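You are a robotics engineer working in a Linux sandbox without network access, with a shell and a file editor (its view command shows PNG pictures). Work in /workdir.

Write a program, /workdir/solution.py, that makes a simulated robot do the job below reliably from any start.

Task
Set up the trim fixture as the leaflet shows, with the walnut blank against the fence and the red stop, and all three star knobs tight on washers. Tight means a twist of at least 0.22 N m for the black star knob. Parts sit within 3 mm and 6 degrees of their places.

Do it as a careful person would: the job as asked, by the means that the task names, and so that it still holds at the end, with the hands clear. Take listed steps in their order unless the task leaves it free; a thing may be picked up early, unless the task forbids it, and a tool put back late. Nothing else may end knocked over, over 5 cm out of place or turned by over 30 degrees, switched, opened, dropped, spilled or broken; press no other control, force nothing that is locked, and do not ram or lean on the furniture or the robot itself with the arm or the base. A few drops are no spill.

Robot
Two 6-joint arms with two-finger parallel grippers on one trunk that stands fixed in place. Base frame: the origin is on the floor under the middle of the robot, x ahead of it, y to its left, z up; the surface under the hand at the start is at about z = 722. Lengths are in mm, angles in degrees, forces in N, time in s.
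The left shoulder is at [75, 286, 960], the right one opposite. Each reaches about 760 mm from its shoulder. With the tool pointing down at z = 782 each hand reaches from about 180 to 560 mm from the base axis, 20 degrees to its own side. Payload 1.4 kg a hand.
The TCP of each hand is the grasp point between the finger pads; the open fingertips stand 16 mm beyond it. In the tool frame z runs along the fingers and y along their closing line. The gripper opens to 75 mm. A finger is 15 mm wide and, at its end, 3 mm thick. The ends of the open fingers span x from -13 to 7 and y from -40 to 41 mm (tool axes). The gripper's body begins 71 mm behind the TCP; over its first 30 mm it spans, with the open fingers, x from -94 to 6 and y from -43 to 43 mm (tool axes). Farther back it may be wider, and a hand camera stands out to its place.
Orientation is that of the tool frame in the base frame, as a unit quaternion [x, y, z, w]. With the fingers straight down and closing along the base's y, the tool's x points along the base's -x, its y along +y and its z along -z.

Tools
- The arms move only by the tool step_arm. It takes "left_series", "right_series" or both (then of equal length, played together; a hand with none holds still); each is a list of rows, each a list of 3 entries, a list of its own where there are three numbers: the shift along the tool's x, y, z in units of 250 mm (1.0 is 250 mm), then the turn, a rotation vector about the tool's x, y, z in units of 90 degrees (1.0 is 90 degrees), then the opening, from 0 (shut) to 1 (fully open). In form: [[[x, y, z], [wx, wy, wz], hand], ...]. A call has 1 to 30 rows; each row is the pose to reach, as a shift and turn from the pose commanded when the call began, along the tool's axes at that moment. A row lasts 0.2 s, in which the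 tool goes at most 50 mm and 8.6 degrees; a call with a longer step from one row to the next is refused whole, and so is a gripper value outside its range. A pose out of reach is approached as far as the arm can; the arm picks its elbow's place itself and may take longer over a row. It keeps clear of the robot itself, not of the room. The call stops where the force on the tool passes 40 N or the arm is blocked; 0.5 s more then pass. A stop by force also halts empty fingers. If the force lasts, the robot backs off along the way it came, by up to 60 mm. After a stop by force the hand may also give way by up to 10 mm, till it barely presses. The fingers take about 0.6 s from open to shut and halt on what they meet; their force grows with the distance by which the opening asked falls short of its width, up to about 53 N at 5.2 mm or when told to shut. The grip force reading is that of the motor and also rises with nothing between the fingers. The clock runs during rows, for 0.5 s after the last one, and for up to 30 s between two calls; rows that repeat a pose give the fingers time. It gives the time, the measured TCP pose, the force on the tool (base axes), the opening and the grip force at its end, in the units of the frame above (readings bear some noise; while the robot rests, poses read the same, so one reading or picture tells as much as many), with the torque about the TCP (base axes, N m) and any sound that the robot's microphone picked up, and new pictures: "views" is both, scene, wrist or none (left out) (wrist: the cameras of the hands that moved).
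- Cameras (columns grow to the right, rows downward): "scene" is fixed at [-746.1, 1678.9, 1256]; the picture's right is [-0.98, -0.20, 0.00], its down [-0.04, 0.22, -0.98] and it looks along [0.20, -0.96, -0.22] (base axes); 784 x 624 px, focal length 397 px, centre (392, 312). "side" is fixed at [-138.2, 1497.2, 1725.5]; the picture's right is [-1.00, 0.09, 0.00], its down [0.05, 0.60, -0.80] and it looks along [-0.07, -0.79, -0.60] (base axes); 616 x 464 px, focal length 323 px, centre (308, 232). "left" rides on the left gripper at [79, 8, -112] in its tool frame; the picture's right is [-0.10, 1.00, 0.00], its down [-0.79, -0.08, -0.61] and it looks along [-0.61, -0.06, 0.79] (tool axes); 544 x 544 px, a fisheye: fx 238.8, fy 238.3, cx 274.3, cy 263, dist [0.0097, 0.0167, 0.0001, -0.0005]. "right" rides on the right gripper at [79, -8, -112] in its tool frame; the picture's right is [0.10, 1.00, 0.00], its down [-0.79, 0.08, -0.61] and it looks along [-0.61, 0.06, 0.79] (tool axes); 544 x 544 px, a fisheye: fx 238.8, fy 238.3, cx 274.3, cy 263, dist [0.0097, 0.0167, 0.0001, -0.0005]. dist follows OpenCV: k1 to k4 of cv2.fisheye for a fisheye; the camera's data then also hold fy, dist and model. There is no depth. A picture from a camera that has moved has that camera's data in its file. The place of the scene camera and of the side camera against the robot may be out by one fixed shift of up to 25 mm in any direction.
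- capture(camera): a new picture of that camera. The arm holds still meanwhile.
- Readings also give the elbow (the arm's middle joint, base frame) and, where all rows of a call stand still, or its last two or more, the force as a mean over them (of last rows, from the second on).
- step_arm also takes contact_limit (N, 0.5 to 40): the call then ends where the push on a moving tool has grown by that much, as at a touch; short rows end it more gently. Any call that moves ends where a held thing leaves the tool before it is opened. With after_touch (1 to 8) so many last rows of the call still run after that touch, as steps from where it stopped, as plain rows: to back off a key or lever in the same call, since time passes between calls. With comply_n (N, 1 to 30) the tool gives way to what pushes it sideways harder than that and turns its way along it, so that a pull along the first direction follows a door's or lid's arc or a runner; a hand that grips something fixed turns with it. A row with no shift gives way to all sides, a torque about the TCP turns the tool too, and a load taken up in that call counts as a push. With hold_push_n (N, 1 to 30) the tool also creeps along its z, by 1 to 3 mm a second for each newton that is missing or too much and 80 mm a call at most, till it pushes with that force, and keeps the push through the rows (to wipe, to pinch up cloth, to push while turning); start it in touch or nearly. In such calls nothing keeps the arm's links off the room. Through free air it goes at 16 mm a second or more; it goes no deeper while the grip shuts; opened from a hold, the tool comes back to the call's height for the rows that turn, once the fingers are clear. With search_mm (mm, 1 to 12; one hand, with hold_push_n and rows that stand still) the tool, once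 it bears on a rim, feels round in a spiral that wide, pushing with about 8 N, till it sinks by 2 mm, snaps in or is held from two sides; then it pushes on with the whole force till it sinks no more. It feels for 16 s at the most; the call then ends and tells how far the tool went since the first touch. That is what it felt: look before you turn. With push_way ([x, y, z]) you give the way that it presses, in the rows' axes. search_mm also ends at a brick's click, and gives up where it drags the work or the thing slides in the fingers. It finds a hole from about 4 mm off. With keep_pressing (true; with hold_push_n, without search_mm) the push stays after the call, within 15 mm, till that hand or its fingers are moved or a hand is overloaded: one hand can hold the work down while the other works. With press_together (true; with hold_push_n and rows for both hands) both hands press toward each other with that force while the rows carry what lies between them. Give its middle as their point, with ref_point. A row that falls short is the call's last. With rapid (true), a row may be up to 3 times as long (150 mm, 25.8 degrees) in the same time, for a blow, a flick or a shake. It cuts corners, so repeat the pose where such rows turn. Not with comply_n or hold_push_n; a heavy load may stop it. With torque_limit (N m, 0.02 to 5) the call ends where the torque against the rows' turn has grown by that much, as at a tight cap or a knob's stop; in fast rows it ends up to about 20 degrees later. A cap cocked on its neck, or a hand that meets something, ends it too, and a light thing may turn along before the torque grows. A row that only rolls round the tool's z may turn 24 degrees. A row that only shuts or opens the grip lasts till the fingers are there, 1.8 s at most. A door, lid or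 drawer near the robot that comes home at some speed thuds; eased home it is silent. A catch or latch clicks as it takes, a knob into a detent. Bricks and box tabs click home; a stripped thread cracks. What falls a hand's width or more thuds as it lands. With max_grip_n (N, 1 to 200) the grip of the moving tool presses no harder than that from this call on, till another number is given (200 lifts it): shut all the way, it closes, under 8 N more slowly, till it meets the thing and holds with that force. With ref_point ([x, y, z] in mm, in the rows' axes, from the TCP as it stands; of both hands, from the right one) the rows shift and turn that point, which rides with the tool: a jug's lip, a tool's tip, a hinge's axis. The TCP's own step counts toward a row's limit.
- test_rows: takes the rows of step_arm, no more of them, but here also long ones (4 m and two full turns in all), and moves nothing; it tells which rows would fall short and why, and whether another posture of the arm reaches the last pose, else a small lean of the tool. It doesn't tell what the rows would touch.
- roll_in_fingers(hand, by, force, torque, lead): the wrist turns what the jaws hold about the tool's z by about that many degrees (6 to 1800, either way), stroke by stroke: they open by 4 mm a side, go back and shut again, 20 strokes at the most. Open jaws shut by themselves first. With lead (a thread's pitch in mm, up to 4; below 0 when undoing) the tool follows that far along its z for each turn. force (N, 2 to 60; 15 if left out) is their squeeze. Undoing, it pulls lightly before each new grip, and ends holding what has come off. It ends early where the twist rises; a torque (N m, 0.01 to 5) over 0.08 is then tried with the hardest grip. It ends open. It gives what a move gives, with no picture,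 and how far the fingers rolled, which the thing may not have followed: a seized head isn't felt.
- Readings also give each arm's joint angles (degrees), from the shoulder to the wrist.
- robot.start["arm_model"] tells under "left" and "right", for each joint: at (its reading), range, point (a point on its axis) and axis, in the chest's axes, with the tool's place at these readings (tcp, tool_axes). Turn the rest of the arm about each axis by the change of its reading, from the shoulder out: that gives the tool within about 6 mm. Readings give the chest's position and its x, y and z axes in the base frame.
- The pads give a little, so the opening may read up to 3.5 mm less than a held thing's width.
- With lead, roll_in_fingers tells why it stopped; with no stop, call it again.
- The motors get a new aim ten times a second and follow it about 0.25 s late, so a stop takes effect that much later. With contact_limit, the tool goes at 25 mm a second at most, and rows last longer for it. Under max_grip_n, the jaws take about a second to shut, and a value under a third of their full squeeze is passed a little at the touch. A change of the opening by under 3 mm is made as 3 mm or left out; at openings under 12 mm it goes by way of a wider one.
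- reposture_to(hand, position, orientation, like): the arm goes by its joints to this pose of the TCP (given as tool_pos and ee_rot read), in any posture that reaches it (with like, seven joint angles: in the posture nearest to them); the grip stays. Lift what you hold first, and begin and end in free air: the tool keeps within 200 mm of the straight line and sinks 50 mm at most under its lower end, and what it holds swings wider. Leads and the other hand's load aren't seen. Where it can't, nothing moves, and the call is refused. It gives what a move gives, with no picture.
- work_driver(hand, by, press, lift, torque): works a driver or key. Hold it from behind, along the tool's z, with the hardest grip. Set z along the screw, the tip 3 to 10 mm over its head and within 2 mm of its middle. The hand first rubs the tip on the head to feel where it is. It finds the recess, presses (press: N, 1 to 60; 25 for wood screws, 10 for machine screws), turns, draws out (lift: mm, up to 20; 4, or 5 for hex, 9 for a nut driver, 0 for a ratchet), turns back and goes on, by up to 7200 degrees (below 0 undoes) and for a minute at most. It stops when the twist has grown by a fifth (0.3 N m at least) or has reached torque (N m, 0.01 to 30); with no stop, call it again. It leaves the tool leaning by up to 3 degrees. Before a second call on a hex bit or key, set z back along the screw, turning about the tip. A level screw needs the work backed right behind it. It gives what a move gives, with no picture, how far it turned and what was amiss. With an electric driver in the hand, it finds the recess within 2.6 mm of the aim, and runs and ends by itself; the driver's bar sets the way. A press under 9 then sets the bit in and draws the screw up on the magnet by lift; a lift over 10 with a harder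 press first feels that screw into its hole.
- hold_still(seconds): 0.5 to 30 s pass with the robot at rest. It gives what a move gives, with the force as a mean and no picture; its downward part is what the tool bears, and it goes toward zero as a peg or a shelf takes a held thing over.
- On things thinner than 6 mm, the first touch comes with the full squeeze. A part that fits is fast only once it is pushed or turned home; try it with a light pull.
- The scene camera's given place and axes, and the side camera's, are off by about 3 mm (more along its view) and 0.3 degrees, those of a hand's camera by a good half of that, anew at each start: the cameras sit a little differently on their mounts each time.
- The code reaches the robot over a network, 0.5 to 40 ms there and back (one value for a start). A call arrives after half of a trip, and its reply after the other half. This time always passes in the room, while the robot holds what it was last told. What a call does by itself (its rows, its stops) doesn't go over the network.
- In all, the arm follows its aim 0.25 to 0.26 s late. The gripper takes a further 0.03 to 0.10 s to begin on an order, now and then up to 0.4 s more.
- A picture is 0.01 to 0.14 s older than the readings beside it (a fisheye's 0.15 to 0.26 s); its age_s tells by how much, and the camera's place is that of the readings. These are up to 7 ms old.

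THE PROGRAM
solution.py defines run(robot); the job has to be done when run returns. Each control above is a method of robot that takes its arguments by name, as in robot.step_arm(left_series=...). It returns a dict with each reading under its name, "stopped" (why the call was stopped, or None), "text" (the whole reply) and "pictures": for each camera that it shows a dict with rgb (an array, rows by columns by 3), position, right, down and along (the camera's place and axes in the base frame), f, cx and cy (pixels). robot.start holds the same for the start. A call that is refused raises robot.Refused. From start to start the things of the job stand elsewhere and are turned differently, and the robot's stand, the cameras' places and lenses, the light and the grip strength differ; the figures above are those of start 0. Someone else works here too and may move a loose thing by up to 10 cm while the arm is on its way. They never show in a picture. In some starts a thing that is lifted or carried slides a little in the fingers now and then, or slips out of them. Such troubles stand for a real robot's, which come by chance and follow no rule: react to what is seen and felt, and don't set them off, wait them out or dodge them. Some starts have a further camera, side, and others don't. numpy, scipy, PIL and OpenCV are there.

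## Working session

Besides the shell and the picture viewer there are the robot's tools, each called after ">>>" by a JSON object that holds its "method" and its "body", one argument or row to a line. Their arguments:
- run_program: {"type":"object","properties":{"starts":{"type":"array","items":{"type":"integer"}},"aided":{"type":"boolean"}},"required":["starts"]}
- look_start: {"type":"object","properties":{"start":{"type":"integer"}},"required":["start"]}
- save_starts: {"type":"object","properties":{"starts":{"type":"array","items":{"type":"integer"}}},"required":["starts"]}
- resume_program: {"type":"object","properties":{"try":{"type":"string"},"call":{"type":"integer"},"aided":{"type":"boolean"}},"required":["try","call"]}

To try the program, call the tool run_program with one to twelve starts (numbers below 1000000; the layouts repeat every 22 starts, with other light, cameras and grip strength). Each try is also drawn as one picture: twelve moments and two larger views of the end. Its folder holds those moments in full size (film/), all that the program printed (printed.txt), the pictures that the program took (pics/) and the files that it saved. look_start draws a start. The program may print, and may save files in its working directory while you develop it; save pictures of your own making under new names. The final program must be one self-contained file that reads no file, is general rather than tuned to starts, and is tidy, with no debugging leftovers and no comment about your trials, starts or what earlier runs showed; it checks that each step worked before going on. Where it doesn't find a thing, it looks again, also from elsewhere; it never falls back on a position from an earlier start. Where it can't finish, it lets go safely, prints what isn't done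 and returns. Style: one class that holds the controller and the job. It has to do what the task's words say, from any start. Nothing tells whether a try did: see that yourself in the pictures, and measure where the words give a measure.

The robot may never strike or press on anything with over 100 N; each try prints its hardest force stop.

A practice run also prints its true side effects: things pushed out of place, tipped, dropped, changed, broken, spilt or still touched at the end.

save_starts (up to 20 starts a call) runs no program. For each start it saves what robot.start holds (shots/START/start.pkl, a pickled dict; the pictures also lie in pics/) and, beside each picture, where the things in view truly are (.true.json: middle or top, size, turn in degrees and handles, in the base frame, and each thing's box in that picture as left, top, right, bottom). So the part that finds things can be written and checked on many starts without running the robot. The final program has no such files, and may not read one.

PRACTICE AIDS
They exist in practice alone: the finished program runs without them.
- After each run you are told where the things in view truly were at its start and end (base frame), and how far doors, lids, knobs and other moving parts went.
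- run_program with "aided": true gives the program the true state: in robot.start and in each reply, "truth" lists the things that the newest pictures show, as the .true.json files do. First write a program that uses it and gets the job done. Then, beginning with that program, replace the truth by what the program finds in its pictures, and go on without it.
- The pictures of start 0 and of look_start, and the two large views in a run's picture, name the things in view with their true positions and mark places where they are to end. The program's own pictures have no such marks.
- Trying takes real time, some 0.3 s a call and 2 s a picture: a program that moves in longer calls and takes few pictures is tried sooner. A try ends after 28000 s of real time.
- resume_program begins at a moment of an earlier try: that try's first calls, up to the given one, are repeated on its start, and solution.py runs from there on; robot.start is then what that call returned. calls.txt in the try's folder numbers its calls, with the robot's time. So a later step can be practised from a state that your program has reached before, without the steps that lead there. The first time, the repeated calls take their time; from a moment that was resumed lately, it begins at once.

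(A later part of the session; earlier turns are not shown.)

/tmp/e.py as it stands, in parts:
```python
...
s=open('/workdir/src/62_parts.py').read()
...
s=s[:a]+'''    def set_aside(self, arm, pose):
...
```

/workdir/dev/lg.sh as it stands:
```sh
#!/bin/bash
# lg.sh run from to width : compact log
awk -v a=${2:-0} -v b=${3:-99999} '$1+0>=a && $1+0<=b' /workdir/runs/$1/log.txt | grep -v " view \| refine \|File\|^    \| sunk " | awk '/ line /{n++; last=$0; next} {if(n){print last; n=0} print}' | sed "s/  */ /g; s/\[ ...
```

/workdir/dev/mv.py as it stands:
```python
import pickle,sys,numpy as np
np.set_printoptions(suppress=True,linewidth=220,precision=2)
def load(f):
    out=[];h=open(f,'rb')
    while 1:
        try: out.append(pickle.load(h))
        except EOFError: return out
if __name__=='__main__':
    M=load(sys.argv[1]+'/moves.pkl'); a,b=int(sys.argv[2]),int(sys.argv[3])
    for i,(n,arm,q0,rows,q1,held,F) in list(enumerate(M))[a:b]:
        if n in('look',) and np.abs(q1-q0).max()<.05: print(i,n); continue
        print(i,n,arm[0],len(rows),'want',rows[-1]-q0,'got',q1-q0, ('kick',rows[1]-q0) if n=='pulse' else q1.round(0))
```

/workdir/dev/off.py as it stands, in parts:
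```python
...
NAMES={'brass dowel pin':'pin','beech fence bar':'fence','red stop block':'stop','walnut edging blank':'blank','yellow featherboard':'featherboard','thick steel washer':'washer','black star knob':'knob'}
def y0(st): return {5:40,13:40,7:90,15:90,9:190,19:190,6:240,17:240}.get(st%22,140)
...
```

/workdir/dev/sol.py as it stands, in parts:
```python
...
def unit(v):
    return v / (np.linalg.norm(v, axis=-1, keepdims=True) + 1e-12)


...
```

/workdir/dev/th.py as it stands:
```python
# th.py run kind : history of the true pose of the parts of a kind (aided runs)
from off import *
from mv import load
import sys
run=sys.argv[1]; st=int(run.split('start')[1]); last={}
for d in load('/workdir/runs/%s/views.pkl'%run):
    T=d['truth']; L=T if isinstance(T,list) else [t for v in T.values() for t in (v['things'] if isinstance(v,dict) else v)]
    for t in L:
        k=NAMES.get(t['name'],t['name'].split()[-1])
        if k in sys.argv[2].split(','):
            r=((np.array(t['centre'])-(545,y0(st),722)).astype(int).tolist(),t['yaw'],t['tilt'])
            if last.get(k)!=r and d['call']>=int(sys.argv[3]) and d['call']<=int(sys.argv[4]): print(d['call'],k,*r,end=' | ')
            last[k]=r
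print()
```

```bash
cd /workdir; dev/lg.sh 021_start221 26 310 120 | grep -v "fetch\|hover\|SEAT" | head -64; python3 dev/th.py 021_start221 stop 170 310; for s in 220 221 224 229 232 240; do grep -c SLID runs/021_start$s/log.txt; done | xargs; cat runs/021_start2*/log.txt | grep " hover [a-z]" | awk '{a[$3]=a[$3]" "$4} END{for(k in a) print k,a[k]}'; cat runs/021_start2*/log.txt | grep " SEAT " | awk '{a[$3]=a[$3]" "$4} END{for(k in a) print k,a[k]}'
```

```text
26 survey [('fe', (0.46)), ('st', (0.57)), ('fe', (0.5)), ('bl', (0.52)), ('kn', (0.41)), ('kn', (0.34)), ('kn', (0.27))
31 PLAN stop left 12.67 4.07 9
39 gripped 43.2 [-1.2 0.9 -0. 0.6 0.3 0.3]
46 put [0.8 -2.2 1.7 -0.9 -0.3 0.4] [-0.7 0.6 0.7]
48 == CKPT 0 t=120 real=203 cpu=29
54 PLAN pin left 9.33 1.7 1
66 gripped 8.6 [-1. 1.2 -1.7 0.2 0.1 -0. ]
72 line 0 [3.6 -0. 0. 0.1 -0.4 -0. ] 4.59
77 SLID
84 line 3 [0.4 -0.1 0. 0.2 0.4 -0.3] 4.05
88 entered [2.9 -0.8 -8.9 -0.3 -0.7 0. ] [-0.3 1.2 0.4]
91 seat-truth 1 [12.8 100.2 41.2] ([13, 100, 42], -60, 0)
91 == CKPT 1 t=199 real=316 cpu=33
96 PLAN pin right 10.34 1.01 1
105 gripped 8.9 [0.4 -0.1 0.3 0. 0.3 0.1]
117 line 2 [0.3 -0.1 0. -0.2 0.2 -1.7] 6.57
120 entered [-0.5 -0.7 -12.3 -0.1 0.3 0.1] [-1.4 -0.8 0.8]
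123 seat-truth 1 [12.8 -100.2 41.3] ([13, -100, 42], -74, 0)
123 == CKPT 2 t=256 real=385 cpu=35
128 PLAN fence left 4.87 0.38 1
138 gripped 29.7 [0.8 -0.2 -0.4 0. -0. 0.1]
149 line 2 [0.3 -0.2 0. 0.4 0.2 0. ] 6.3
155 entered [1.1 1.1 -36. -0.2 -0. -0. ] [-0.8 -0.3 -1.8]
158 seat-truth 1 [13.2 1. 43.8] ([13, 0, 44], -90, 0)
158 == CKPT 3 t=323 real=471 cpu=41
162 PLAN stop left 4.08 0.51 1
167 gripped 42.9 [0.3 -0.9 0.4 -0.1 -0.1 -0.4]
180 line 2 [0.2 0.3 0. 0.5 0.5 0.1] 3.44
182 entered [-0.6 -0.1 -1.1 -0.2 -0.9 -0.1] [0.2 1.1 2. ]
196 line 3 [0.2 -0.3 0. 0.1 0.3 0. ] 2.86
198 entered [-1.3 0.9 -1.5 0.2 -0.1 -0. ] [1.9 -0.9 2.9]
206 line 2 [0.2 0.1 0. 0.4 0.3 0.1] 5.6
208 entered [-0. -0.5 -1.1 -0.2 -1. -0.1] [-0.9 0.7 2.8]
212 line 1 [0.3 0.3 0. 0.1 0.4 0. ] 4.72
214 entered [-0.2 0.3 -1.2 0.2 -0.8 -0. ] [3.1 -1.6 3.2]
224 line 2 [-0.2 0.2 0. 0.1 -0.1 0.1] 5.77
226 entered [-1.2 -0. -1.5 -0.1 -0.2 -0.1] [3.7 -2.4 4.1]
231 line 1 [0.3 0.4 0. 0.4 0.4 0.1] 5.01
233 entered [0.2 -0.8 -1. -0.2 -1.2 -0.1] [0.3 -0.2 2.8]
237 line 1 [-0.2 -0.2 0. -0.2 0.4 -0. ] 6.48
239 entered [-0.3 0.4 -1.3 0.2 -0.6 -0.1] [0.8 -1.1 3.6]
246 line 1 [0.1 -0.3 0. 0.3 -0.1 0.1] 6.06
248 entered [0.4 -0.7 -1. -0.2 -1.4 -0.1] [-0.8 0.5 0.7]
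249 MISHAP the stop would not go on
255 put [-1.1 0.2 0. -0.1 0.2 -0. ] [0.1 0.5 2.2]
262 PLAN stop left 4.11 0.53 1
268 gripped 42.9 [-0.9 -0.8 -0. 0.1 0.1 -0.1]
289 line 4 [-0.5 -0.2 0. 0.4 0.4 -0. ] 4.68
291 entered [0.4 0.2 -0.9 -0.1 -1.2 0. ] [4.2 -2.8 4.3]
300 line 2 [-0.2 -0. 0. 0.1 -0.4 0. ] 2.26
306 entered [1.5 0.8 -30. 0.1 -0.3 0.1] [-2.7 2.5 -0.7]
309 seat-truth 1 [-37.5 -111.7 35.9] ([-38, -111, 37], -90, 0)
309 == CKPT 4 t=563 real=788 cpu=49
171 stop [-39, -108, 91] -90.0 0 | 173 stop [-41, -112, 79] -90.0 1 | 178 stop [-40, -113, 75] -90.0 1 | 180 stop [-39, -113, 75] -90.0 1 | 182 stop [-41, -112, 70] -90.0 1 | 184 stop [-43, -110, 70] -90.0 1 | 189 stop [-41, -112, 74] -90.0 1 | 194 stop [-40, -112, 74] -90.0 0 | 196 stop [-39, -112, 74] -90.0 0 | 198 stop [-41, -111, 70] -90.0 1 | 200 stop [-44, -110, 71] -90.0 1 | 204 stop [-38, -113, 77] -90.0 0 | 206 stop [-39, -114, 77] -90.0 1 | 208 stop [-40, -113, 70] -90.0 1 | 210 stop [-41, -112, 73] -90.0 1 | 212 stop [-38, -113, 76] -90.0 0 | 214 stop [-40, -112, 70] -90.0 1 | 216 stop [-42, -110, 72] -90.0 1 | 221 stop [-38, -114, 79] -90.0 1 | 224 stop [-39, -113, 77] -90.0 1 | 226 stop [-41, -112, 70] -90.0 1 | 228 stop [-43, -111, 72] -90.0 1 | 231 stop [-38, -114, 76] -90.0 1 | 233 stop [-40, -113, 70] -90.0 1 | 235 stop [-42, -111, 70] -90.0 1 | 237 stop [-38, -112, 78] -90.0 0 | 239 stop [-40, -112, 70] -90.0 1 | 241 stop [-42, -111, 72] -90.0 1 | 246 stop [-39, -114, 77] -90.0 1 | 248 stop [-40, -113, 70] -90.0 0 | 252 stop [-208, -142, 36] -152.0 0 | 255 stop [-210, -139, 8] -151.0 0 | 260 stop [-211, -139, 8] -152.0 0 | 269 stop [-210, -139, 8] -152.0 0 | 272 stop [-41, -109, 88] -90.0 1 | 274 stop [-40, -111, 78] -90.0 1 | 278 stop [-39, -113, 77] -90.0 1 | 281 stop [-37, -113, 77] -90.0 1 | 286 stop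 [-39, -113, 77] -90.0 1 | 289 stop [-38, -113, 76] -90.0 1 | 291 stop [-39, -112, 70] -90.0 1 | 293 stop [-40, -111, 73] -90.0 1 | 298 stop [-40, -113, 74] -90.0 1 | 300 stop [-39, -113, 74] -90.0 1 | 306 stop [-38, -111, 41] -90.0 0 | 309 stop [-38, -111, 37] -90.0 0 | 
1 4 2 1 2 3
fence  0.52 0.58 0.6 0.61 0.51
washer  0.42 0.35 0.31 0.41 0.34 0.34 0.38 0.37 0.37
featherboard  0.61 0.5 0.56 0.47 0.27 0.42
pin  0.33 0.31 0.27 0.38 0.38 0.26 0.03 0.39 0.03 0.01 0.03 0.02 0.01 0.02 0.38 0.15 0.3 0.4 0.01 0.01 0.01 0.01 0.02 0.0 0.31 0.3
knob  0.44 0.22 0.42 0.25 0.43 0.45 0.42 0.33 0.43 0.37 0.4 0.2 0.33
blank  0.42 0.42 0.4 0.52 0.53 0.35 0.67 0.67 0.67 0.69 0.67 0.49 0.7 0.68 0.64 0.68 0.68 0.65 0.7 0.65 0.47 0.7 0.59 0.59 0.56 0.6 0.59 0.5 0.4 0.35 0.43 0.37 0.26 0.57 0.57 0.63 0.59 0.57 0.47 0.46 0.52 0.56 0.59 0.56 0.53 0.54 0.53 0.53 0.51 0.45 0.54 0.57 0.56 0.42 0.53 0.47 0.55 0.22 0.53
stop  0.5 0.59 0.58 0.65 0.63 0.45 0.05 0.04 0.19 0.07 0.07 0.57 0.7 0.62 0.56 0.64 0.5 0.63 0.57 0.53 0.12 0.53 0.56 0.51
fence  0.53 0.72 0.58 0.56 0.55
washer  0.46 0.5 0.43 0.44 0.44 0.52 0.4 0.46 0.48
featherboard  0.53 0.69 0.54
pin  0.43 0.35 0.31 0.37 0.41 0.26 0.37 0.03 0.01 0.39 0.47 0.41 0.36
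knob  0.39 0.48 0.49 0.5 0.29 0.54 0.24 0.43 0.46 0.41 0.41 0.4 0.36 0.49 0.44 0.5 0.52 0.5
blank  0.6 0.54 0.59 0.62 0.5 0.58 0.51 0.53 0.68 0.63 0.61 0.64 0.61 0.67
stop  0.57 0.63 0.7 0.61 0.67
```

```bash
cd /workdir; cat > dev/st.py <<'E'
# st.py runs... : attempts per insertion
import sys,collections,re
A=collections.defaultdict(list)
for r in sys.argv[1:]:
    n=0;k=None
    for l in open(r+'/log.txt'):
        w=l.split()
        if len(w)<2: continue
        if w[1]=='PLAN': k=w[2]
        if w[1]=='entered': n+=1
        if w[1] in('SEAT','SEATED','MISHAP','gripped') and n: A[k].append(str(n)+'!'*(w[1]=='MISHAP')); n=0
for k in A: print(k,' '.join(A[k]))
E
python3 dev/st.py runs/021_start* runs/017_start*; dev/lg.sh 021_start229 206 430 120 | grep -v "fetch\|hover" | sed -n '18,60p'
```

```text
pin 1 1 1 1 1 1 1 8! 1 1 1 1 1 1 1 1 1 1 1 2 1 1 1 1 1
fence 2 1 1 1 1 1 1 1 2 1
stop 1 8! 2 1 4 1 1 1 1 1
featherboard 1 1 1 1 1 8 1
washer 1 1 1 1 1 1 1 1 1 1 1 1 1 1 1 1 1 1
knob 1 1 1 1 1 1 1 1 1
344 entered [4.8 -1.9 -0. -0.3 -1.3 -0.2] [0.3 -0.3 0.9]
371 line 5 [-0.6 0.1 0. 0.1 0.2 1.8] 5.34
373 entered [4.7 -1.9 0.3 -0.5 -1.4 0.1] [-1.2 1.7 1.5]
374 MISHAP the pin would not go on
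380 put [-20.5 17.6 6. 2. 2.3 -0.4] [-4.9 3.9 1.6]
392 PLAN pin left 7.4 1.65 1
402 gripped 8.8 [-1. 0. -0.5 0.3 0.9 -0.2]
418 line 2 [-0.6 -0.1 0. 0.1 0.1 -0.5] 3.94
420 entered [-2.3 0.5 -11.1 0. 0.2 -0.3] [-0.6 0.3 -0.7]
423 SEAT pin 0.03 [0.3 0. 8.1 -0. 0.7 0. ]
423 seat-truth 1 [13. -100.1 50.1] ([10, -99, 34], 0, 90)
427 SEAT pin 0.01 [-0.1 0.1 11. -0. 0.8 0. ]
427 seat-truth 2 [12.6 -100. 53. ] ([10, -99, 34], 0, 90)
427 MISHAP the pin is not on its seat
428 END t=803 real=1270 cpu=91
```

```bash
cd /workdir/dev; cat > hb.py <<'E'
# hb.py runs : bias of the held part's estimate (truth - estimate) near the seats
from off import *
from mv import load
import sys
for run in sys.argv[1:]:
    st=int(run.split('start')[1]); G=[]; prev=None
    D=list(load('/workdir/runs/%s/views.pkl'%run))
    for d in D:
        h=[(k,p) for k,p,pl,held in d['parts'] if held]
        if not h: prev=None; continue
        k,p=h[0]; T=d['truth']; L=T if isinstance(T,list) else [t for v in T.values() for t in (v['things'] if isinstance(v,dict) else v)]
        L=[np.array(t['centre'])-(545,y0(st),722) for t in L if NAMES.get(t['name'])==k]
        if not L or p[2,3]<40: continue
        t=min(L,key=lambda t:np.linalg.norm(t-p[:3,3]))
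        if prev is None: prev=[]; G.append((k,d['call'],prev))
        prev.append(np.r_[t-p[:3,3],unit(p[:3,3]-d['pose'][:3,3])])
    print(run,' '.join('%s@%d n%d %s r%.1f|'%(k[:2],c,len(v),np.median(v[1:],0)[:3].round(1).tolist(),np.median([x[:3]@x[3:] for x in v[1:]])) for k,c,v in G if len(v)>3 and k!='blank'))
E
python3 hb.py 021_start220 021_start221 021_start224 021_start229 021_start232 021_start240 | sed 's/, /,/g'
```

```text
021_start220 pi@64 n5 [0.2,-0.5,-0.4] r0.4| pi@93 n6 [0.4,0.1,-0.5] r0.6| fe@127 n10 [0.1,-0.4,-0.0] r0.5| st@182 n6 [-0.7,-0.0,0.0] r-0.9|
021_start221 pi@70 n6 [-1.9,0.6,0.8] r-2.3| pi@109 n5 [0.7,0.8,-0.6] r1.2| fe@142 n5 [0.0,-0.4,0.0] r0.3| st@171 n30 [-1.4,0.1,1.4] r-2.1| st@272 n10 [-1.1,0.1,1.6] r-2.0|
021_start224 pi@79 n4 [-0.2,-0.0,-0.2] r0.0| pi@110 n6 [-0.2,-0.5,-0.4] r-0.1| fe@146 n4 [0.3,0.4,-0.1] r-0.1| st@174 n6 [-0.9,-0.1,0.9] r-1.2| fe@268 n5 [0.7,-0.2,-0.1] r0.1| wa@302 n4 [-0.4,-0.0,-0.5] r-0.0| wa@327 n4 [-0.9,0.7,-0.4] r-0.8| wa@365 n4 [-0.4,-0.2,0.0] r-0.7| kn@392 n4 [-0.3,-0.1,-0.0] r-0.2| kn@616 n5 [0.5,-0.5,0.0] r0.3| kn@820 n5 [-0.2,-0.8,-0.0] r-0.6|
021_start229 pi@88 n5 [-0.2,-0.4,-0.7] r0.0| pi@221 n43 [0.0,0.5,-6.1] r3.5| pi@406 n5 [-0.0,6.0,8.9] r-9.8|
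021_start232 pi@72 n5 [-0.7,-0.0,-0.3] r-0.4| pi@101 n6 [-0.4,-0.2,-0.4] r-0.2| fe@137 n5 [0.0,-0.7,-0.7] r1.0| st@172 n16 [-1.1,0.1,0.8] r-1.4| fe@277 n7 [0.8,-0.3,0.2] r-0.2| wa@319 n4 [-0.8,0.4,-0.3] r-0.6| wa@345 n4 [-0.4,-0.9,0.5] r-1.0| wa@371 n4 [-0.2,-0.5,0.3] r-0.8| kn@402 n5 [-0.3,-0.3,-0.3] r-0.1| kn@607 n5 [-0.9,-0.2,0.8] r-1.2| kn@788 n6 [-0.0,0.3,-0.1] r0.3|
021_start240 pi@77 n5 [-0.3,0.0,-0.0] r-0.2| pi@109 n5 [-1.4,-0.6,-0.0] r-1.2| fe@139 n7 [0.1,-0.2,-0.3] r0.3| st@181 n4 [-0.6,-0.0,0.6] r-0.7| fe@340 n4 [0.7,0.0,0.2] r0.1| wa@373 n5 [-0.8,0.3,-0.5] r-0.4| wa@409 n4 [0.2,0.1,-0.8] r0.2| wa@438 n6 [-0.4,-0.2,-0.3] r-0.3| kn@471 n4 [0.4,-0.2,-0.5] r0.6| kn@696 n6 [-0.3,-0.2,0.2] r-0.4| kn@932 n8 [0.1,-0.1,-0.5] r0.3|
```

```bash
cd /workdir; cat > dev/se.py <<'E'
import sys,collections,re,numpy as np
np.set_printoptions(suppress=True,precision=2,linewidth=200)
A=collections.defaultdict(list)
for r in sys.argv[1:]:
    for l in open(r+'/log.txt'):
        w=l.split()
        if len(w)>2 and w[1] in('SEAT','SEATED'):
            v=np.array(l[l.index('[')+1:l.index(']')].split(),float)
            if np.abs(v[:3]).max()<3: A[w[2]].append(v)
for k in A: print(k,len(A[k]),'mean',np.mean(A[k],0),'sd',np.std(A[k],0))
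E
python3 dev/se.py runs/021_start* runs/017_start*; grep -c entered runs/017_start*/log.txt; dev/lg.sh 017_start13 0 400 100 | awk '/PLAN feather/{p=1} /SEATED feather/{p=0} p' | grep "entered\|PLAN"
```

```text
pin 23 mean [ 0.03  0.   -0.51  0.02 -0.03  0.  ] sd [0.07 0.27 1.05 0.12 0.05 0.  ]
fence 10 mean [ 0.23  0.65 -0.08 -0.23  0.2   0.03] sd [0.34 0.3  0.19 0.15 0.29 0.08]
stop 9 mean [ 0.73 -0.1  -0.41  0.06 -0.11 -0.09] sd [0.23 0.47 0.44 0.13 0.54 0.14]
blank 7 mean [-0.34 -1.7   0.3  -0.09 -0.47  0.14] sd [0.63 0.73 0.61 0.22 0.66 0.4 ]
featherboard 7 mean [-0.19  0.2  -0.49 -0.11 -0.1   0.14] sd [0.61 0.22 0.76 0.12 0.17 0.6 ]
washer 18 mean [ 0.13 -0.06  0.49  0.02 -0.33  0.  ] sd [0.18 0.31 0.72 0.25 0.35 0.  ]
knob 18 mean [ 0.11 -0.01 -0.3   0.08  0.23  4.65] sd [0.12 0.16 0.18 0.25 0.34 5.01]
runs/017_start13/log.txt:9
runs/017_start15/log.txt:4
runs/017_start16/log.txt:14
runs/017_start3/log.txt:16
runs/017_start6/log.txt:8
207 PLAN featherboard left 3.87 1 tilt 10.0 10.0 [27. 58.6 59.4 56.4 77. -59.8]
230 entered [1.2 -0.3 -12.7 -0.2 -0.2 -0.2] [0.8 -0.2 0. ]
```

```bash
cd /workdir; python3 dev/th.py 021_start240 featherboard 296 345;  dev/lg.sh 021_start240 300 352 120 | cut -c1-120; cd dev; python3 lv.py 021_start240 $(grep " view " ../runs/021_start240/log.txt | awk '$1>=309 && $1<=316{print $3}' | xargs) size=260 at=-72,338,15 px=280 ov=1
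```

```text
311 featherboard [-73, 337, 20] -63.0 0 | 328 featherboard [-145, 266, 20] -64.0 0 | 337 featherboard [-146, 266, 20] -64.0 0 | 340 featherboard [-49, 30, 89] -91.0 2 | 342 featherboard [-44, 37, 74] -90.0 2 | 
302 fetch featherboard [2.2 409. 25. ] [((0.55), [1.6, 408.8, 18.4])]
302 PLAN featherboard
302 DRAG left 0.6 [8.8 397.2 45.9] [-65.4 322.9 45.9] [0.4 0.1 -0.9]
304 hover featherboard 0.47
304 hover-truth [1.7 409. 18.4] ([2, 409, 19], -59, 9)
307 pressed [-5.6 -2.5 -3.3 -0.5 1.5 -0. ] [3.8 3.8 7.5]
313 fetch featherboard [-72.6 334.8 25. ] [((0.3), [-71.8, 338.5, 15.2])]
313 PLAN featherboard
313 DRAG left 0.0 [-73.1 338. 39.1] [-147.4 263.7 39.1] [0. 0. -1.]
315 hover featherboard 0.27
315 hover-truth [-71. 340.6 14.9] ([-73, 337, 20], -63, 0)
324 pressed [-2.7 -1.2 3.1 -0.3 0.3 -0.1] [3.8 4.1 9.3]
330 fetch featherboard [-145.2 266.3 25. ] [((0.41), [-145.3, 266.5, 19.1])]
330 PLAN featherboard left 3.78 0.47 1
332 hover featherboard 0.42
332 hover-truth [-145.6 265.5 19.4] ([-145, 266, 20], -64, 0)
336 gripped 58.4 [0.4 0.1 0.8 0.1 0.1 -0. ]
347 line 1 [0.3 -0. 0. 0.5 0. -0.1] 3.84
350 entered [-0.3 0.9 -15.3 -0.1 0. 0.1] [0.1 -0.1 -0.4]
```

View /tmp/a.png

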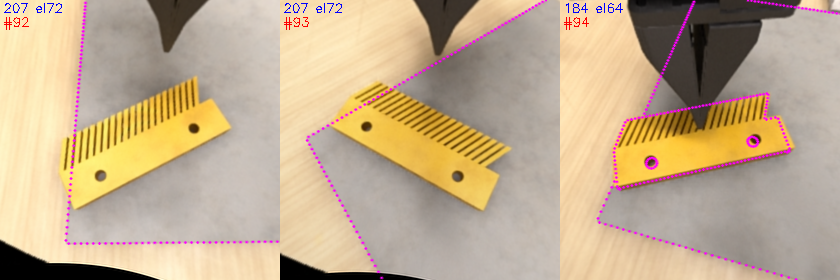

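```bash
cd /workdir; wc -l src/*.py
```

```text
  219 src/00_head.py
   39 src/10_init.py
  105 src/20_kin.py
  140 src/30_motion.py
  269 src/40_vision.py
  138 src/45_find.py
  169 src/50_plan.py
   38 src/60_handle.py
  189 src/62_parts.py
   92 src/63_press.py
   94 src/65_knob.py
  162 src/70_job.py
    3 src/90_run.py
 1657 total
```

```bash
cd /workdir; cat src/00_head.py src/10_init.py src/20_kin.py
```

```text
"""Sets up the trim fixture with two soft arms, guided by their hand cameras.

Lengths are in mm, angles in degrees and poses are 4 x 4 matrices. All planning is done in the
frame of the parts board: its origin lies on the table under the board's middle, x points away
from the robot and z up. Where the board stands, and how far each arm is from its readings, is
learnt from the pictures while the job goes on.
"""
from types import SimpleNamespace as Record

import cv2
import numpy as np
from scipy.spatial import ConvexHull
from scipy.spatial.transform import Rotation

X, Y, Z = np.eye(3)
DOWN = np.diag([-1.0, 1.0, -1.0])


def unit(v):
    return v / (np.linalg.norm(v, axis=-1, keepdims=True) + 1e-12)


def turn(vector):
    """Rotation matrices for rotation vectors."""
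    vector = np.asarray(vector, float)
    flat = Rotation.from_rotvec(vector.reshape(-1, 3), degrees=True).as_matrix()
    return flat.reshape(vector.shape[:-1] + (3, 3))


def frame(place=(0, 0, 0), rotation=np.eye(3)):
    place, rotation = np.asarray(place, float), np.asarray(rotation, float)
    pose = np.zeros(np.broadcast_shapes(place.shape[:-1], rotation.shape[:-2]) + (4, 4))
    pose[..., :3, :3], pose[..., :3, 3], pose[..., 3, 3] = rotation, place, 1
    return pose


def carry(pose, points):
    """Points of a frame, as seen from outside it."""
    points = np.asarray(points, float)
    origin = pose[..., :3, 3] if points.ndim == 1 else pose[..., None, :3, 3]
    return points @ np.swapaxes(pose[..., :3, :3], -1, -2) + origin


def nudge(pose, step):
    """The pose shifted by step[:3] and turned about its own origin by step[3:]."""
    step = np.asarray(step, float)
    return frame(pose[..., :3, 3] + step[..., :3], turn(step[..., 3:]) @ pose[..., :3, :3])


def between(start, goal):
    """The step that nudges one pose into another."""
    rotation = goal[..., :3, :3] @ np.swapaxes(start[..., :3, :3], -1, -2)
    vector = Rotation.from_matrix(rotation.reshape(-1, 3, 3)).as_rotvec(degrees=True)
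    shift = goal[..., :3, 3] - start[..., :3, 3]
    return np.concatenate([shift, vector.reshape(shift.shape)], -1)


def raised(pose, height):
    return frame((0, 0, height)) @ pose


def spread(*deviations):
    """The covariance of independent errors."""
    return np.diag(np.hstack(deviations).astype(float) ** 2)


def oblong(x0, x1, y0, y1):
    return np.array([(x0, y0), (x1, y0), (x1, y1), (x0, y1)], float)


def circle(radius, middle=(0, 0), count=24):
    angle = np.arange(count) * 2 * np.pi / count
    return np.c_[np.cos(angle), np.sin(angle)] * np.reshape(radius, (-1, 1)) + middle


def extruded(outline, low, high):
    return np.vstack([np.c_[outline, np.full(len(outline), z)] for z in (low, high)])


def convex(points):
    hull = ConvexHull(points)
    return Record(corners=hull.points[hull.vertices], planes=np.unique(hull.equations.round(6), axis=0))


def shape(prisms, holes=(), pieces=None, **more):
    """A body of upright prisms (outline, low, high) with holes (x, y, radius) and convex pieces."""
    pieces = [convex(extruded(*prism)) for prism in pieces or prisms]
    corners = np.vstack([piece.corners for piece in pieces])
    return Record(prisms=prisms, holes=holes, pieces=pieces, corners=corners,
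                  radius=np.linalg.norm(corners, axis=1).max(), **more)


def bar(length, width, height, **more):
    cuts = np.linspace(-length / 2, length / 2, 5)
    sides, ends = (-width / 2, width / 2), (-height / 2, height / 2)
    return shape([(oblong(cuts[0], cuts[-1], *sides), *ends)],
                 pieces=[(oblong(a, b, *sides), *ends) for a, b in zip(cuts, cuts[1:])], **more)


TABLE_HEIGHT = 722.0
BOARD_TOP, PLATE_TOP, STUD_TOP = 12.0, 28.9, 61.5
PIN_HOLES = [(12.7, 100.1), (12.7, -100.1)]
STUDS = [(-59.4, 80.2), (-59.4, -9.9), (-51.4, -112.2)]
STAR = circle(17.25 + 2.75 * np.cos(np.arange(48) * np.pi / 4), count=48)
COMB = np.array([(-75, 3.5), (62, 3.5), (75, 29.5), (-62, 29.5)])
SHAPES = {
    'board': shape([(oblong(-160, 160, -400, 400), 0, BOARD_TOP)]),
    'plate': shape([(oblong(-104.6, 35, -150, 150), BOARD_TOP, PLATE_TOP)], [(*at, 5.3) for at in PIN_HOLES]),
    'stud': shape([(circle(4), PLATE_TOP, STUD_TOP - 1)]),
    'pin block': shape([(oblong(-13.7, 13.7, -35.7, 35.7), BOARD_TOP, 26)]),
    'washer rail': shape([(oblong(-74.8, 74.8, -4, 4), BOARD_TOP, 20)]),
    'pin': shape([(circle(5), -24.6, 24.6)], mass=0.033),
    'fence': bar(280, 30, 30, holes=[(100, 0, 5.3), (-100, 0, 5.3)], mass=0.17),
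    'stop': shape([(oblong(-22, 22, -35, 35), -8, 8)], [(0, -13, 4.4)], mass=0.05),
    'blank': bar(220, 12, 20, mass=0.035),
    'featherboard': shape([(np.vstack([oblong(-75, 75, -29.5, 3.5)[:3], COMB[[1, 2, 3, 0]]]), -8, 8)],
                          [(45, -14.6, 4.6), (-45, -14.6, 4.6)],
                          [(oblong(-75, 75, -29.5, 3.5), -8, 8), (COMB, -8, 8)], mass=0.12),
    'washer': shape([(circle(12), -1.5, 1.5)], [(0, 0, 4.5)], mass=0.009),
    'knob': shape([(circle(9.5), -12, -1), (STAR, -1, 12)], [(0, 0, 4)],
                  [(circle(9.5), -12, -1), (STAR[4::8], -1, 12)]
                  + [(STAR[(np.r_[-3:4, 21:28] + first) % 48], -1, 12) for first in (0, 8, 16)], mass=0.025),
}
FIXED = [('board', (0, 0)), ('plate', (0, 0)), ('pin block', (-85, -345)), ('washer rail', (-30, -262))]
FIXED += [('stud', at) for at in STUDS]

COUNTS = {'featherboard': 1, 'stop': 1, 'fence': 1, 'blank': 1, 'knob': 3, 'pin': 2, 'washer': 3}
PIN_SEATS = [frame((*at, 42)) for at in PIN_HOLES]
SEATS = {'pin': PIN_SEATS,
         'fence': [frame((12.7, 0, PLATE_TOP + 15), turn(90 * Z))],
         'stop': [frame((-38.4, -112.2, PLATE_TOP + 8), turn(-90 * Z))],
         'blank': [frame((-8.3, 19.8, PLATE_TOP + 10), turn(90 * Z))],
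         'featherboard': [frame((-44.8, 35.15, PLATE_TOP + 8), turn(-90 * Z))],
         'washer': [frame((*at, PLATE_TOP + 17.5)) for at in STUDS],
         'knob': [frame((*at, PLATE_TOP + 31)) for at in STUDS]}
BESIDE_FENCE = frame((-10.7, -0.8, 0))
HOLDERS = {'pin': [frame((-85, y, 37)) for y in (-323, -367)] + PIN_SEATS,
           'washer': [frame((x, -262, 21.5)) for x in (-85, -30, 25)]}
LEAST_LIKENESS = {'featherboard': 0.25, 'stop': 0.25, 'fence': 0.2, 'blank': 0.2, 'knob': 0.18, 'pin': 0.18,
                  'washer': 0.33}

TABLE = np.array([(-390, -515), (260, 650)])
LEAFLET_FOOT = 172
LEAFLET = [np.array([(LEAFLET_FOOT + z / 1.45, y + side, z) for z in (0, 60, 280) for side in (0, 40)])
           for y in range(-220, 220, 40)]
RELIEF_MIDDLE = np.array([450, 700])


def resting(kind, *tilts):
    """The poses in which a part lies on the level z = 0 after these turns."""
    rotations = turn(np.array(tilts, float))
    return [frame((0, 0, -(SHAPES[kind].corners @ rotation[2]).min()), rotation) for rotation in rotations]


ROUND = ('pin', 'washer', 'knob')
HALF_TURNS = turn(180 * np.vstack([np.zeros(3), Y, X, Z]))
ROUND_TURNS = (turn(np.arange(0, 180, 15)[:, None] * Z)[:, None] @ HALF_TURNS).reshape(-1, 3, 3)
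EQUAL_TURNS = {'pin': ROUND_TURNS, 'washer': ROUND_TURNS, 'knob': turn(np.arange(0, 360, 60)[:, None] * Z),
               'fence': HALF_TURNS, 'blank': HALF_TURNS, 'stop': HALF_TURNS[:2], 'featherboard': HALF_TURNS[:1]}
RESTS = {'pin': resting('pin', 0 * X, 90 * Y), 'washer': resting('washer', 0 * X),
         'knob': resting('knob', 0 * X, 53 * X, 90 * X, 180 * X), 'fence': resting('fence', 0 * X, 90 * X),
         'blank': resting('blank', 0 * X, 90 * X), 'stop': resting('stop', 0 * X),
         'featherboard': resting('featherboard', 0 * X)}

# Grips: the turn of the closing line from the part's y, the width, the point held, and a cost.
GRIPS = {'pin': [(0, 10, (0, 0, 15), 0)],
         'washer': [(0, 24, (0, 0, 0), 0)],
         'knob': [(0, 35, (0, 0, 5.5), 0), (90, 40, (0, 0, 5.5), 0.5)],
         'fence': [(0, 30, (x, 0, 2), (x / 35) ** 2) for x in range(-60, 61, 15)],
         'blank': [(0, 12, (x, 0, 1), (x / 60) ** 2) for x in range(-80, 81, 20)],
         'stop': [(90, 44, (0, y, 2), (y / 30) ** 2) for y in (-12, 0, 12)] + [(0, 70, (0, 0, 2), 3)],
         'featherboard': [(0, 59, (x, 0, 2), (x / 30) ** 2) for x in range(-45, 46, 15)]}
# Where on the pads that point may lie: tool x and z, and a cost.
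PADS = {'pin': [(-1, 5, 0)], 'washer': [(0, 11.5, 0), (0, 14.3, 1), (4, 14.5, 1.5), (-5, 14.5, 1.5)],
        'knob': [(-0.5, 9, 0), (0, 12.5, 0.7)], 'fence': [(-2, 3, 0)], 'blank': [(-1, 8, 0)],
        'stop': [(-0.5, 9, 0), (0, 11, 0.3)], 'featherboard': [(-0.5, 9, 0), (0, 11, 0.3)]}

# Colours, as soft bounds on sums of log(R/B), log(R/G) and log brightness, all against the board's grey,
# and of log brightness against what lies around.
TINTS = {'stop': [((0, 1, 0, 0), 0.42, 9, 0.1), ((-0.6, 1, 0, 0), 0.05, 9, 0.05)],
         'featherboard': [((1, 0, 0, 0), 0.8, 9, 0.15), ((-0.09, 1, 0, 0), -9, 0.165, 0.025)],
         'fence': [((1, 0, 0, 0), 0.26, 1.1, 0.22), ((-0.36, 1, 0, 0), -9, 0.085, 0.025),
                   ((1.5, 0, 1, 0), -0.1, 9, 0.2)],
         'blank': [((0, 1, 0, 0), 0.08, 0.6, 0.04), ((-0.36, 1, 0, 0), 0.075, 0.25, 0.025),
                   ((1.2, 0, 1, 0), -9, 0.6, 0.1)],
         'pin': [((1, 0, 0, 0), 0.8, 9, 0.1), ((-0.09, 1, 0, 0), 0.09, 0.45, 0.03), ((0, 0, 1, 0), -1.3, 9, 0.2)],
         'knob': [((0, 0, 0, 1), -9, -0.45, 0.25), ((1, 0, 0, 0), -9, 0.4, 0.1)]}

# How a part goes on: its heights over the seat where it enters and where it is let go,
# and how many mm a degree of its turn matters.
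FITS = {'pin': (12, 0, 0.02), 'fence': (38, 2, 1.8), 'stop': (33, 2, 0.5), 'blank': (0, 0, 0.7),
        'featherboard': (33, 19, 0.9), 'washer': (17, 5, 0.02), 'knob': (14, 7.4, 0.02)}
JAW_ROOM = 6
PITCH = 1.25
TIGHT = 0.5
CARRY_COST = 3
RELAY_COST = {'pin': 6}

# Cuts through a finger, from its tip back: tool z, the span in x, and the span in y from its pad.
FINGER = [(16, -8, 7, 0, 3), (-12, -36, 8, 0, 5), (-55, -84, 11, 0, 23), (-71, -95, 11, 0, 24)]
HAND = [(oblong(-94, 8, -44, 44), -101, -68), (circle(30, (-44, 0), 12), -215, -101),
        (oblong(-150, -70, -32, 32), -220, -150)]
CAMERA_BODY = (oblong(74, 110, -26, 26), -140, -104)

JOINTS = [0, 1, 3, 4, 5, 6]
STIFFNESS = np.radians([80, 80, 80, 10, 10, 10])
FRICTION = np.array([0.45, 1.4, 0.8, 0.85, 0.8, 0.75])
PULSE_START = np.array([0.62, 1.8, 1.05, 0.95, 1.0, 0.88])
PULSE_GAIN = np.array([0.8, 0.9, 0.9, 0.65, 0.7, 0.75])
PULSE_EFFORT = np.array([0.2, 0.35, 0.35, 0.02, 0.02, 0.02])
JOINT_SETS = np.arange(1, 64)[:, None] >> np.arange(6) & 1

# An arm's hidden errors, where they lie in its estimate, and how large they may be.
OFFSET, SAG, SCALE, STAND, MOUNT, LOCAL = (slice(start, start + 6) for start in range(0, 36, 6))
LOCAL_ERROR = spread([0.8] * 3, [0.25] * 3)
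HIDDEN_ERROR = spread([2.0] * 6, [0, 0.15, 0.25, 0.6, 0.6, 0.6], [0.5] * 6, [25, 25, 6, 0.4, 0.4, 2],
                      [1.3] * 3, [0.15] * 3, np.sqrt(np.diag(LOCAL_ERROR)))


class Mishap(Exception):
    """A step did not go as it should."""


class TrimFixture:
    """The controller of both arms and the job that they do."""

    def __init__(self, robot):
        self.robot = robot
        self.reply = robot.start
        self.random = np.random.default_rng(0)
        self.arms = [self.new_arm(name) for name in ('left', 'right')]
        self.fixed = [self.new_thing(kind, frame((*at, 0))) for kind, at in FIXED]
        self.parts = []
        self.hand_clouds = {}

    def new_arm(self, name):
        start = self.robot.start
        model = start['arm_model'][name]
        chest = frame(start['chest position'], np.transpose(start['chest axes']))
        home = frame(model['tcp'], Rotation.from_matrix(np.transpose(model['tool_axes'])).as_matrix())
        arm = Record(name=name, side=1 if name == 'left' else -1, home=chest @ home,
                     at=np.array(model['at'])[JOINTS], limits=np.array(model['range'])[JOINTS].T,
                     points=carry(chest, np.array(model['point'])[JOINTS]),
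                     axes=unit(np.array(model['axis'])[JOINTS] @ chest[:3, :3].T),
                     stand=frame(), hidden=np.zeros(36), doubt=HIDDEN_ERROR.copy(),
                     pulse=np.tile(PULSE_START, (2, 1)), opening=75.0, held=None)
        self.read(arm)
        arm.seen_at = arm.joints
        arm.aim = self.forward(arm, arm.joints).pose
        picture = start['pictures'][name]
        axes = np.transpose([picture['right'], picture['down'], picture['along']])
        arm.mount = np.linalg.inv(arm.aim) @ frame(picture['position'], Rotation.from_matrix(axes).as_matrix())
        return arm

    @staticmethod
    def new_thing(kind, pose):
        return Record(kind=kind, shape=SHAPES[kind], pose=pose, placed=False, tries=0)

    # Kinematics

    @staticmethod
    def forward(arm, joints, stand=frame()):
        """The tool's pose and Jacobian and the joints' points and axes, for any stack of angles."""
        steps = turn((joints - arm.at)[..., None] * arm.axes)
        links = frame(arm.points - (steps @ arm.points[..., None])[..., 0], steps)
        chain, points, axes = stand, [], []
        for index in range(6):
            chain = chain @ links[..., index, :, :]
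            points.append(carry(chain, arm.points[index]))
            axes.append(chain[..., :3, :3] @ arm.axes[index])
        pose, points, axes = chain @ arm.home, np.stack(points, -2), np.stack(axes, -2)
        sweep = np.radians(np.cross(axes, pose[..., None, :3, 3] - points))
        return Record(pose=pose, points=points, axes=axes,
                      jacobian=np.swapaxes(np.concatenate([sweep, axes], -1), -1, -2))

    @staticmethod
    def torques(state, place, force, first=6):
        """What a force at a place asks of the first so many joints, in N m."""
        moments = np.cross(place[..., None, :] - state.points, force) / 1000
        return (moments * state.axes).sum(-1) * (np.arange(6) < first)

    def bending(self, arm, joints):
        """How far the true joint angles lie from their readings, and the terms that make that up."""
        state = self.forward(arm, joints)
        points = np.moveaxis(state.points, -2, 0)
        masses = [(1.0, (points[1] + points[2]) / 2, 2), (0.9, (points[2] + points[3]) / 2, 3),
                  (0.5, points[4], 5), (0.8, carry(state.pose, (-44, 0, -100)), 6)]
        load = sum(self.torques(state, place, -9.81 * mass * Z, first) for mass, place, first in masses)
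        travel = (joints - (0, 50, 65, 55, 90, 0)) / 60
        return arm.hidden[OFFSET] + arm.hidden[SAG] * load + arm.hidden[SCALE] * travel, load, travel

    def state(self, arm, joints=None):
        """Where the arm truly is on the board at these readings, as far as that is known."""
        joints = arm.joints if joints is None else joints
        state = self.forward(arm, joints + self.bending(arm, joints)[0], self.stand(arm))
        state.pose = nudge(state.pose, arm.hidden[LOCAL])
        return state

    @staticmethod
    def stand(arm):
        return nudge(arm.stand, arm.hidden[STAND])

    def base(self, arm):
        return carry(self.stand(arm), arm.points[0])

    def tool(self, arm):
        return self.state(arm).pose

    def camera(self, arm):
        return self.tool(arm) @ nudge(arm.mount, arm.hidden[MOUNT])

    def inverse(self, arm, poses, near=None):
        """The readings that bring the tool to these poses, and how many degrees of room they leave."""
        stand, poses = self.stand(arm), nudge(poses, -arm.hidden[LOCAL])
        if near is None:
            local = np.linalg.inv(stand) @ poses
            wrist = carry(local, (-44, 0, -160)) - arm.points[0]
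            bearing = np.degrees(np.arctan2(wrist[..., 1], wrist[..., 0]))
            heading = np.degrees(np.arctan2(-local[..., 0, 1], local[..., 1, 1]))
            near = np.zeros(poses.shape[:-2] + (6,)) + (0, 55, 70, 55, 90, 0)
            near[..., 0], near[..., 5] = -arm.side * bearing, arm.side * ((heading - bearing + 180) % 360 - 180)
        joints = np.array(np.broadcast_to(near, poses.shape[:-2] + (6,)))
        low, high = arm.limits + self.bending(arm, arm.joints)[0]
        low[2] = 28
        weights = np.array([1, 1, 1, 4, 4, 4])
        for _ in range(14):
            state = self.forward(arm, joints, stand)
            error = between(state.pose, poses) * weights
            if np.abs(error).max() < 0.01:
                break
            slope = state.jacobian * weights[:, None]
            back = np.swapaxes(slope, -1, -2)
            step = np.linalg.solve(back @ slope + 0.003 * np.eye(6), back @ error[..., None])[..., 0]
            joints = np.clip(joints + step / np.maximum(1, np.abs(step).max(-1, keepdims=True) / 25), low, high)
        room = np.minimum(joints - low, high - joints)
        room = np.minimum(room.min(-1), np.maximum(room[..., 2] - 7, 0))
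        room = np.where(np.abs(error).max(-1) < 0.3, room, -1)
        return joints - self.bending(arm, joints - self.bending(arm, joints)[0])[0], room

    def camera_slope(self, arm):
        """How the camera's pose changes with each of the arm's hidden errors."""
        state, stand, camera = self.state(arm), self.stand(arm), self.camera(arm)
        _, load, travel = self.bending(arm, arm.joints)

        def about(pivot, axes):
            lever = np.radians(np.cross(axes.T, camera[:3, 3] - pivot).T)
            return np.block([[axes, lever], [np.zeros((3, 3)), axes]])

        at_tool = about(state.pose[:3, 3], np.eye(3))
        by_joint = at_tool @ state.jacobian
        return np.hstack([by_joint, by_joint * load, by_joint * travel, about(stand[:3, 3], np.eye(3)),
                          about(camera[:3, 3], state.pose[:3, :3]), at_tool])

    @staticmethod
    def forget(arm):
        """Lets the local part of the arm's error fade with the way gone since its last picture."""
        kept = np.ones(36)
        kept[LOCAL] = 0.9 * np.exp(-np.abs(arm.joints - arm.seen_at).max() / 30)
        arm.hidden = arm.hidden * kept
        arm.doubt = arm.doubt * np.outer(kept, kept)
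        arm.doubt[LOCAL, LOCAL] += LOCAL_ERROR * (1 - kept[-1] ** 2)
        arm.seen_at = arm.joints
```

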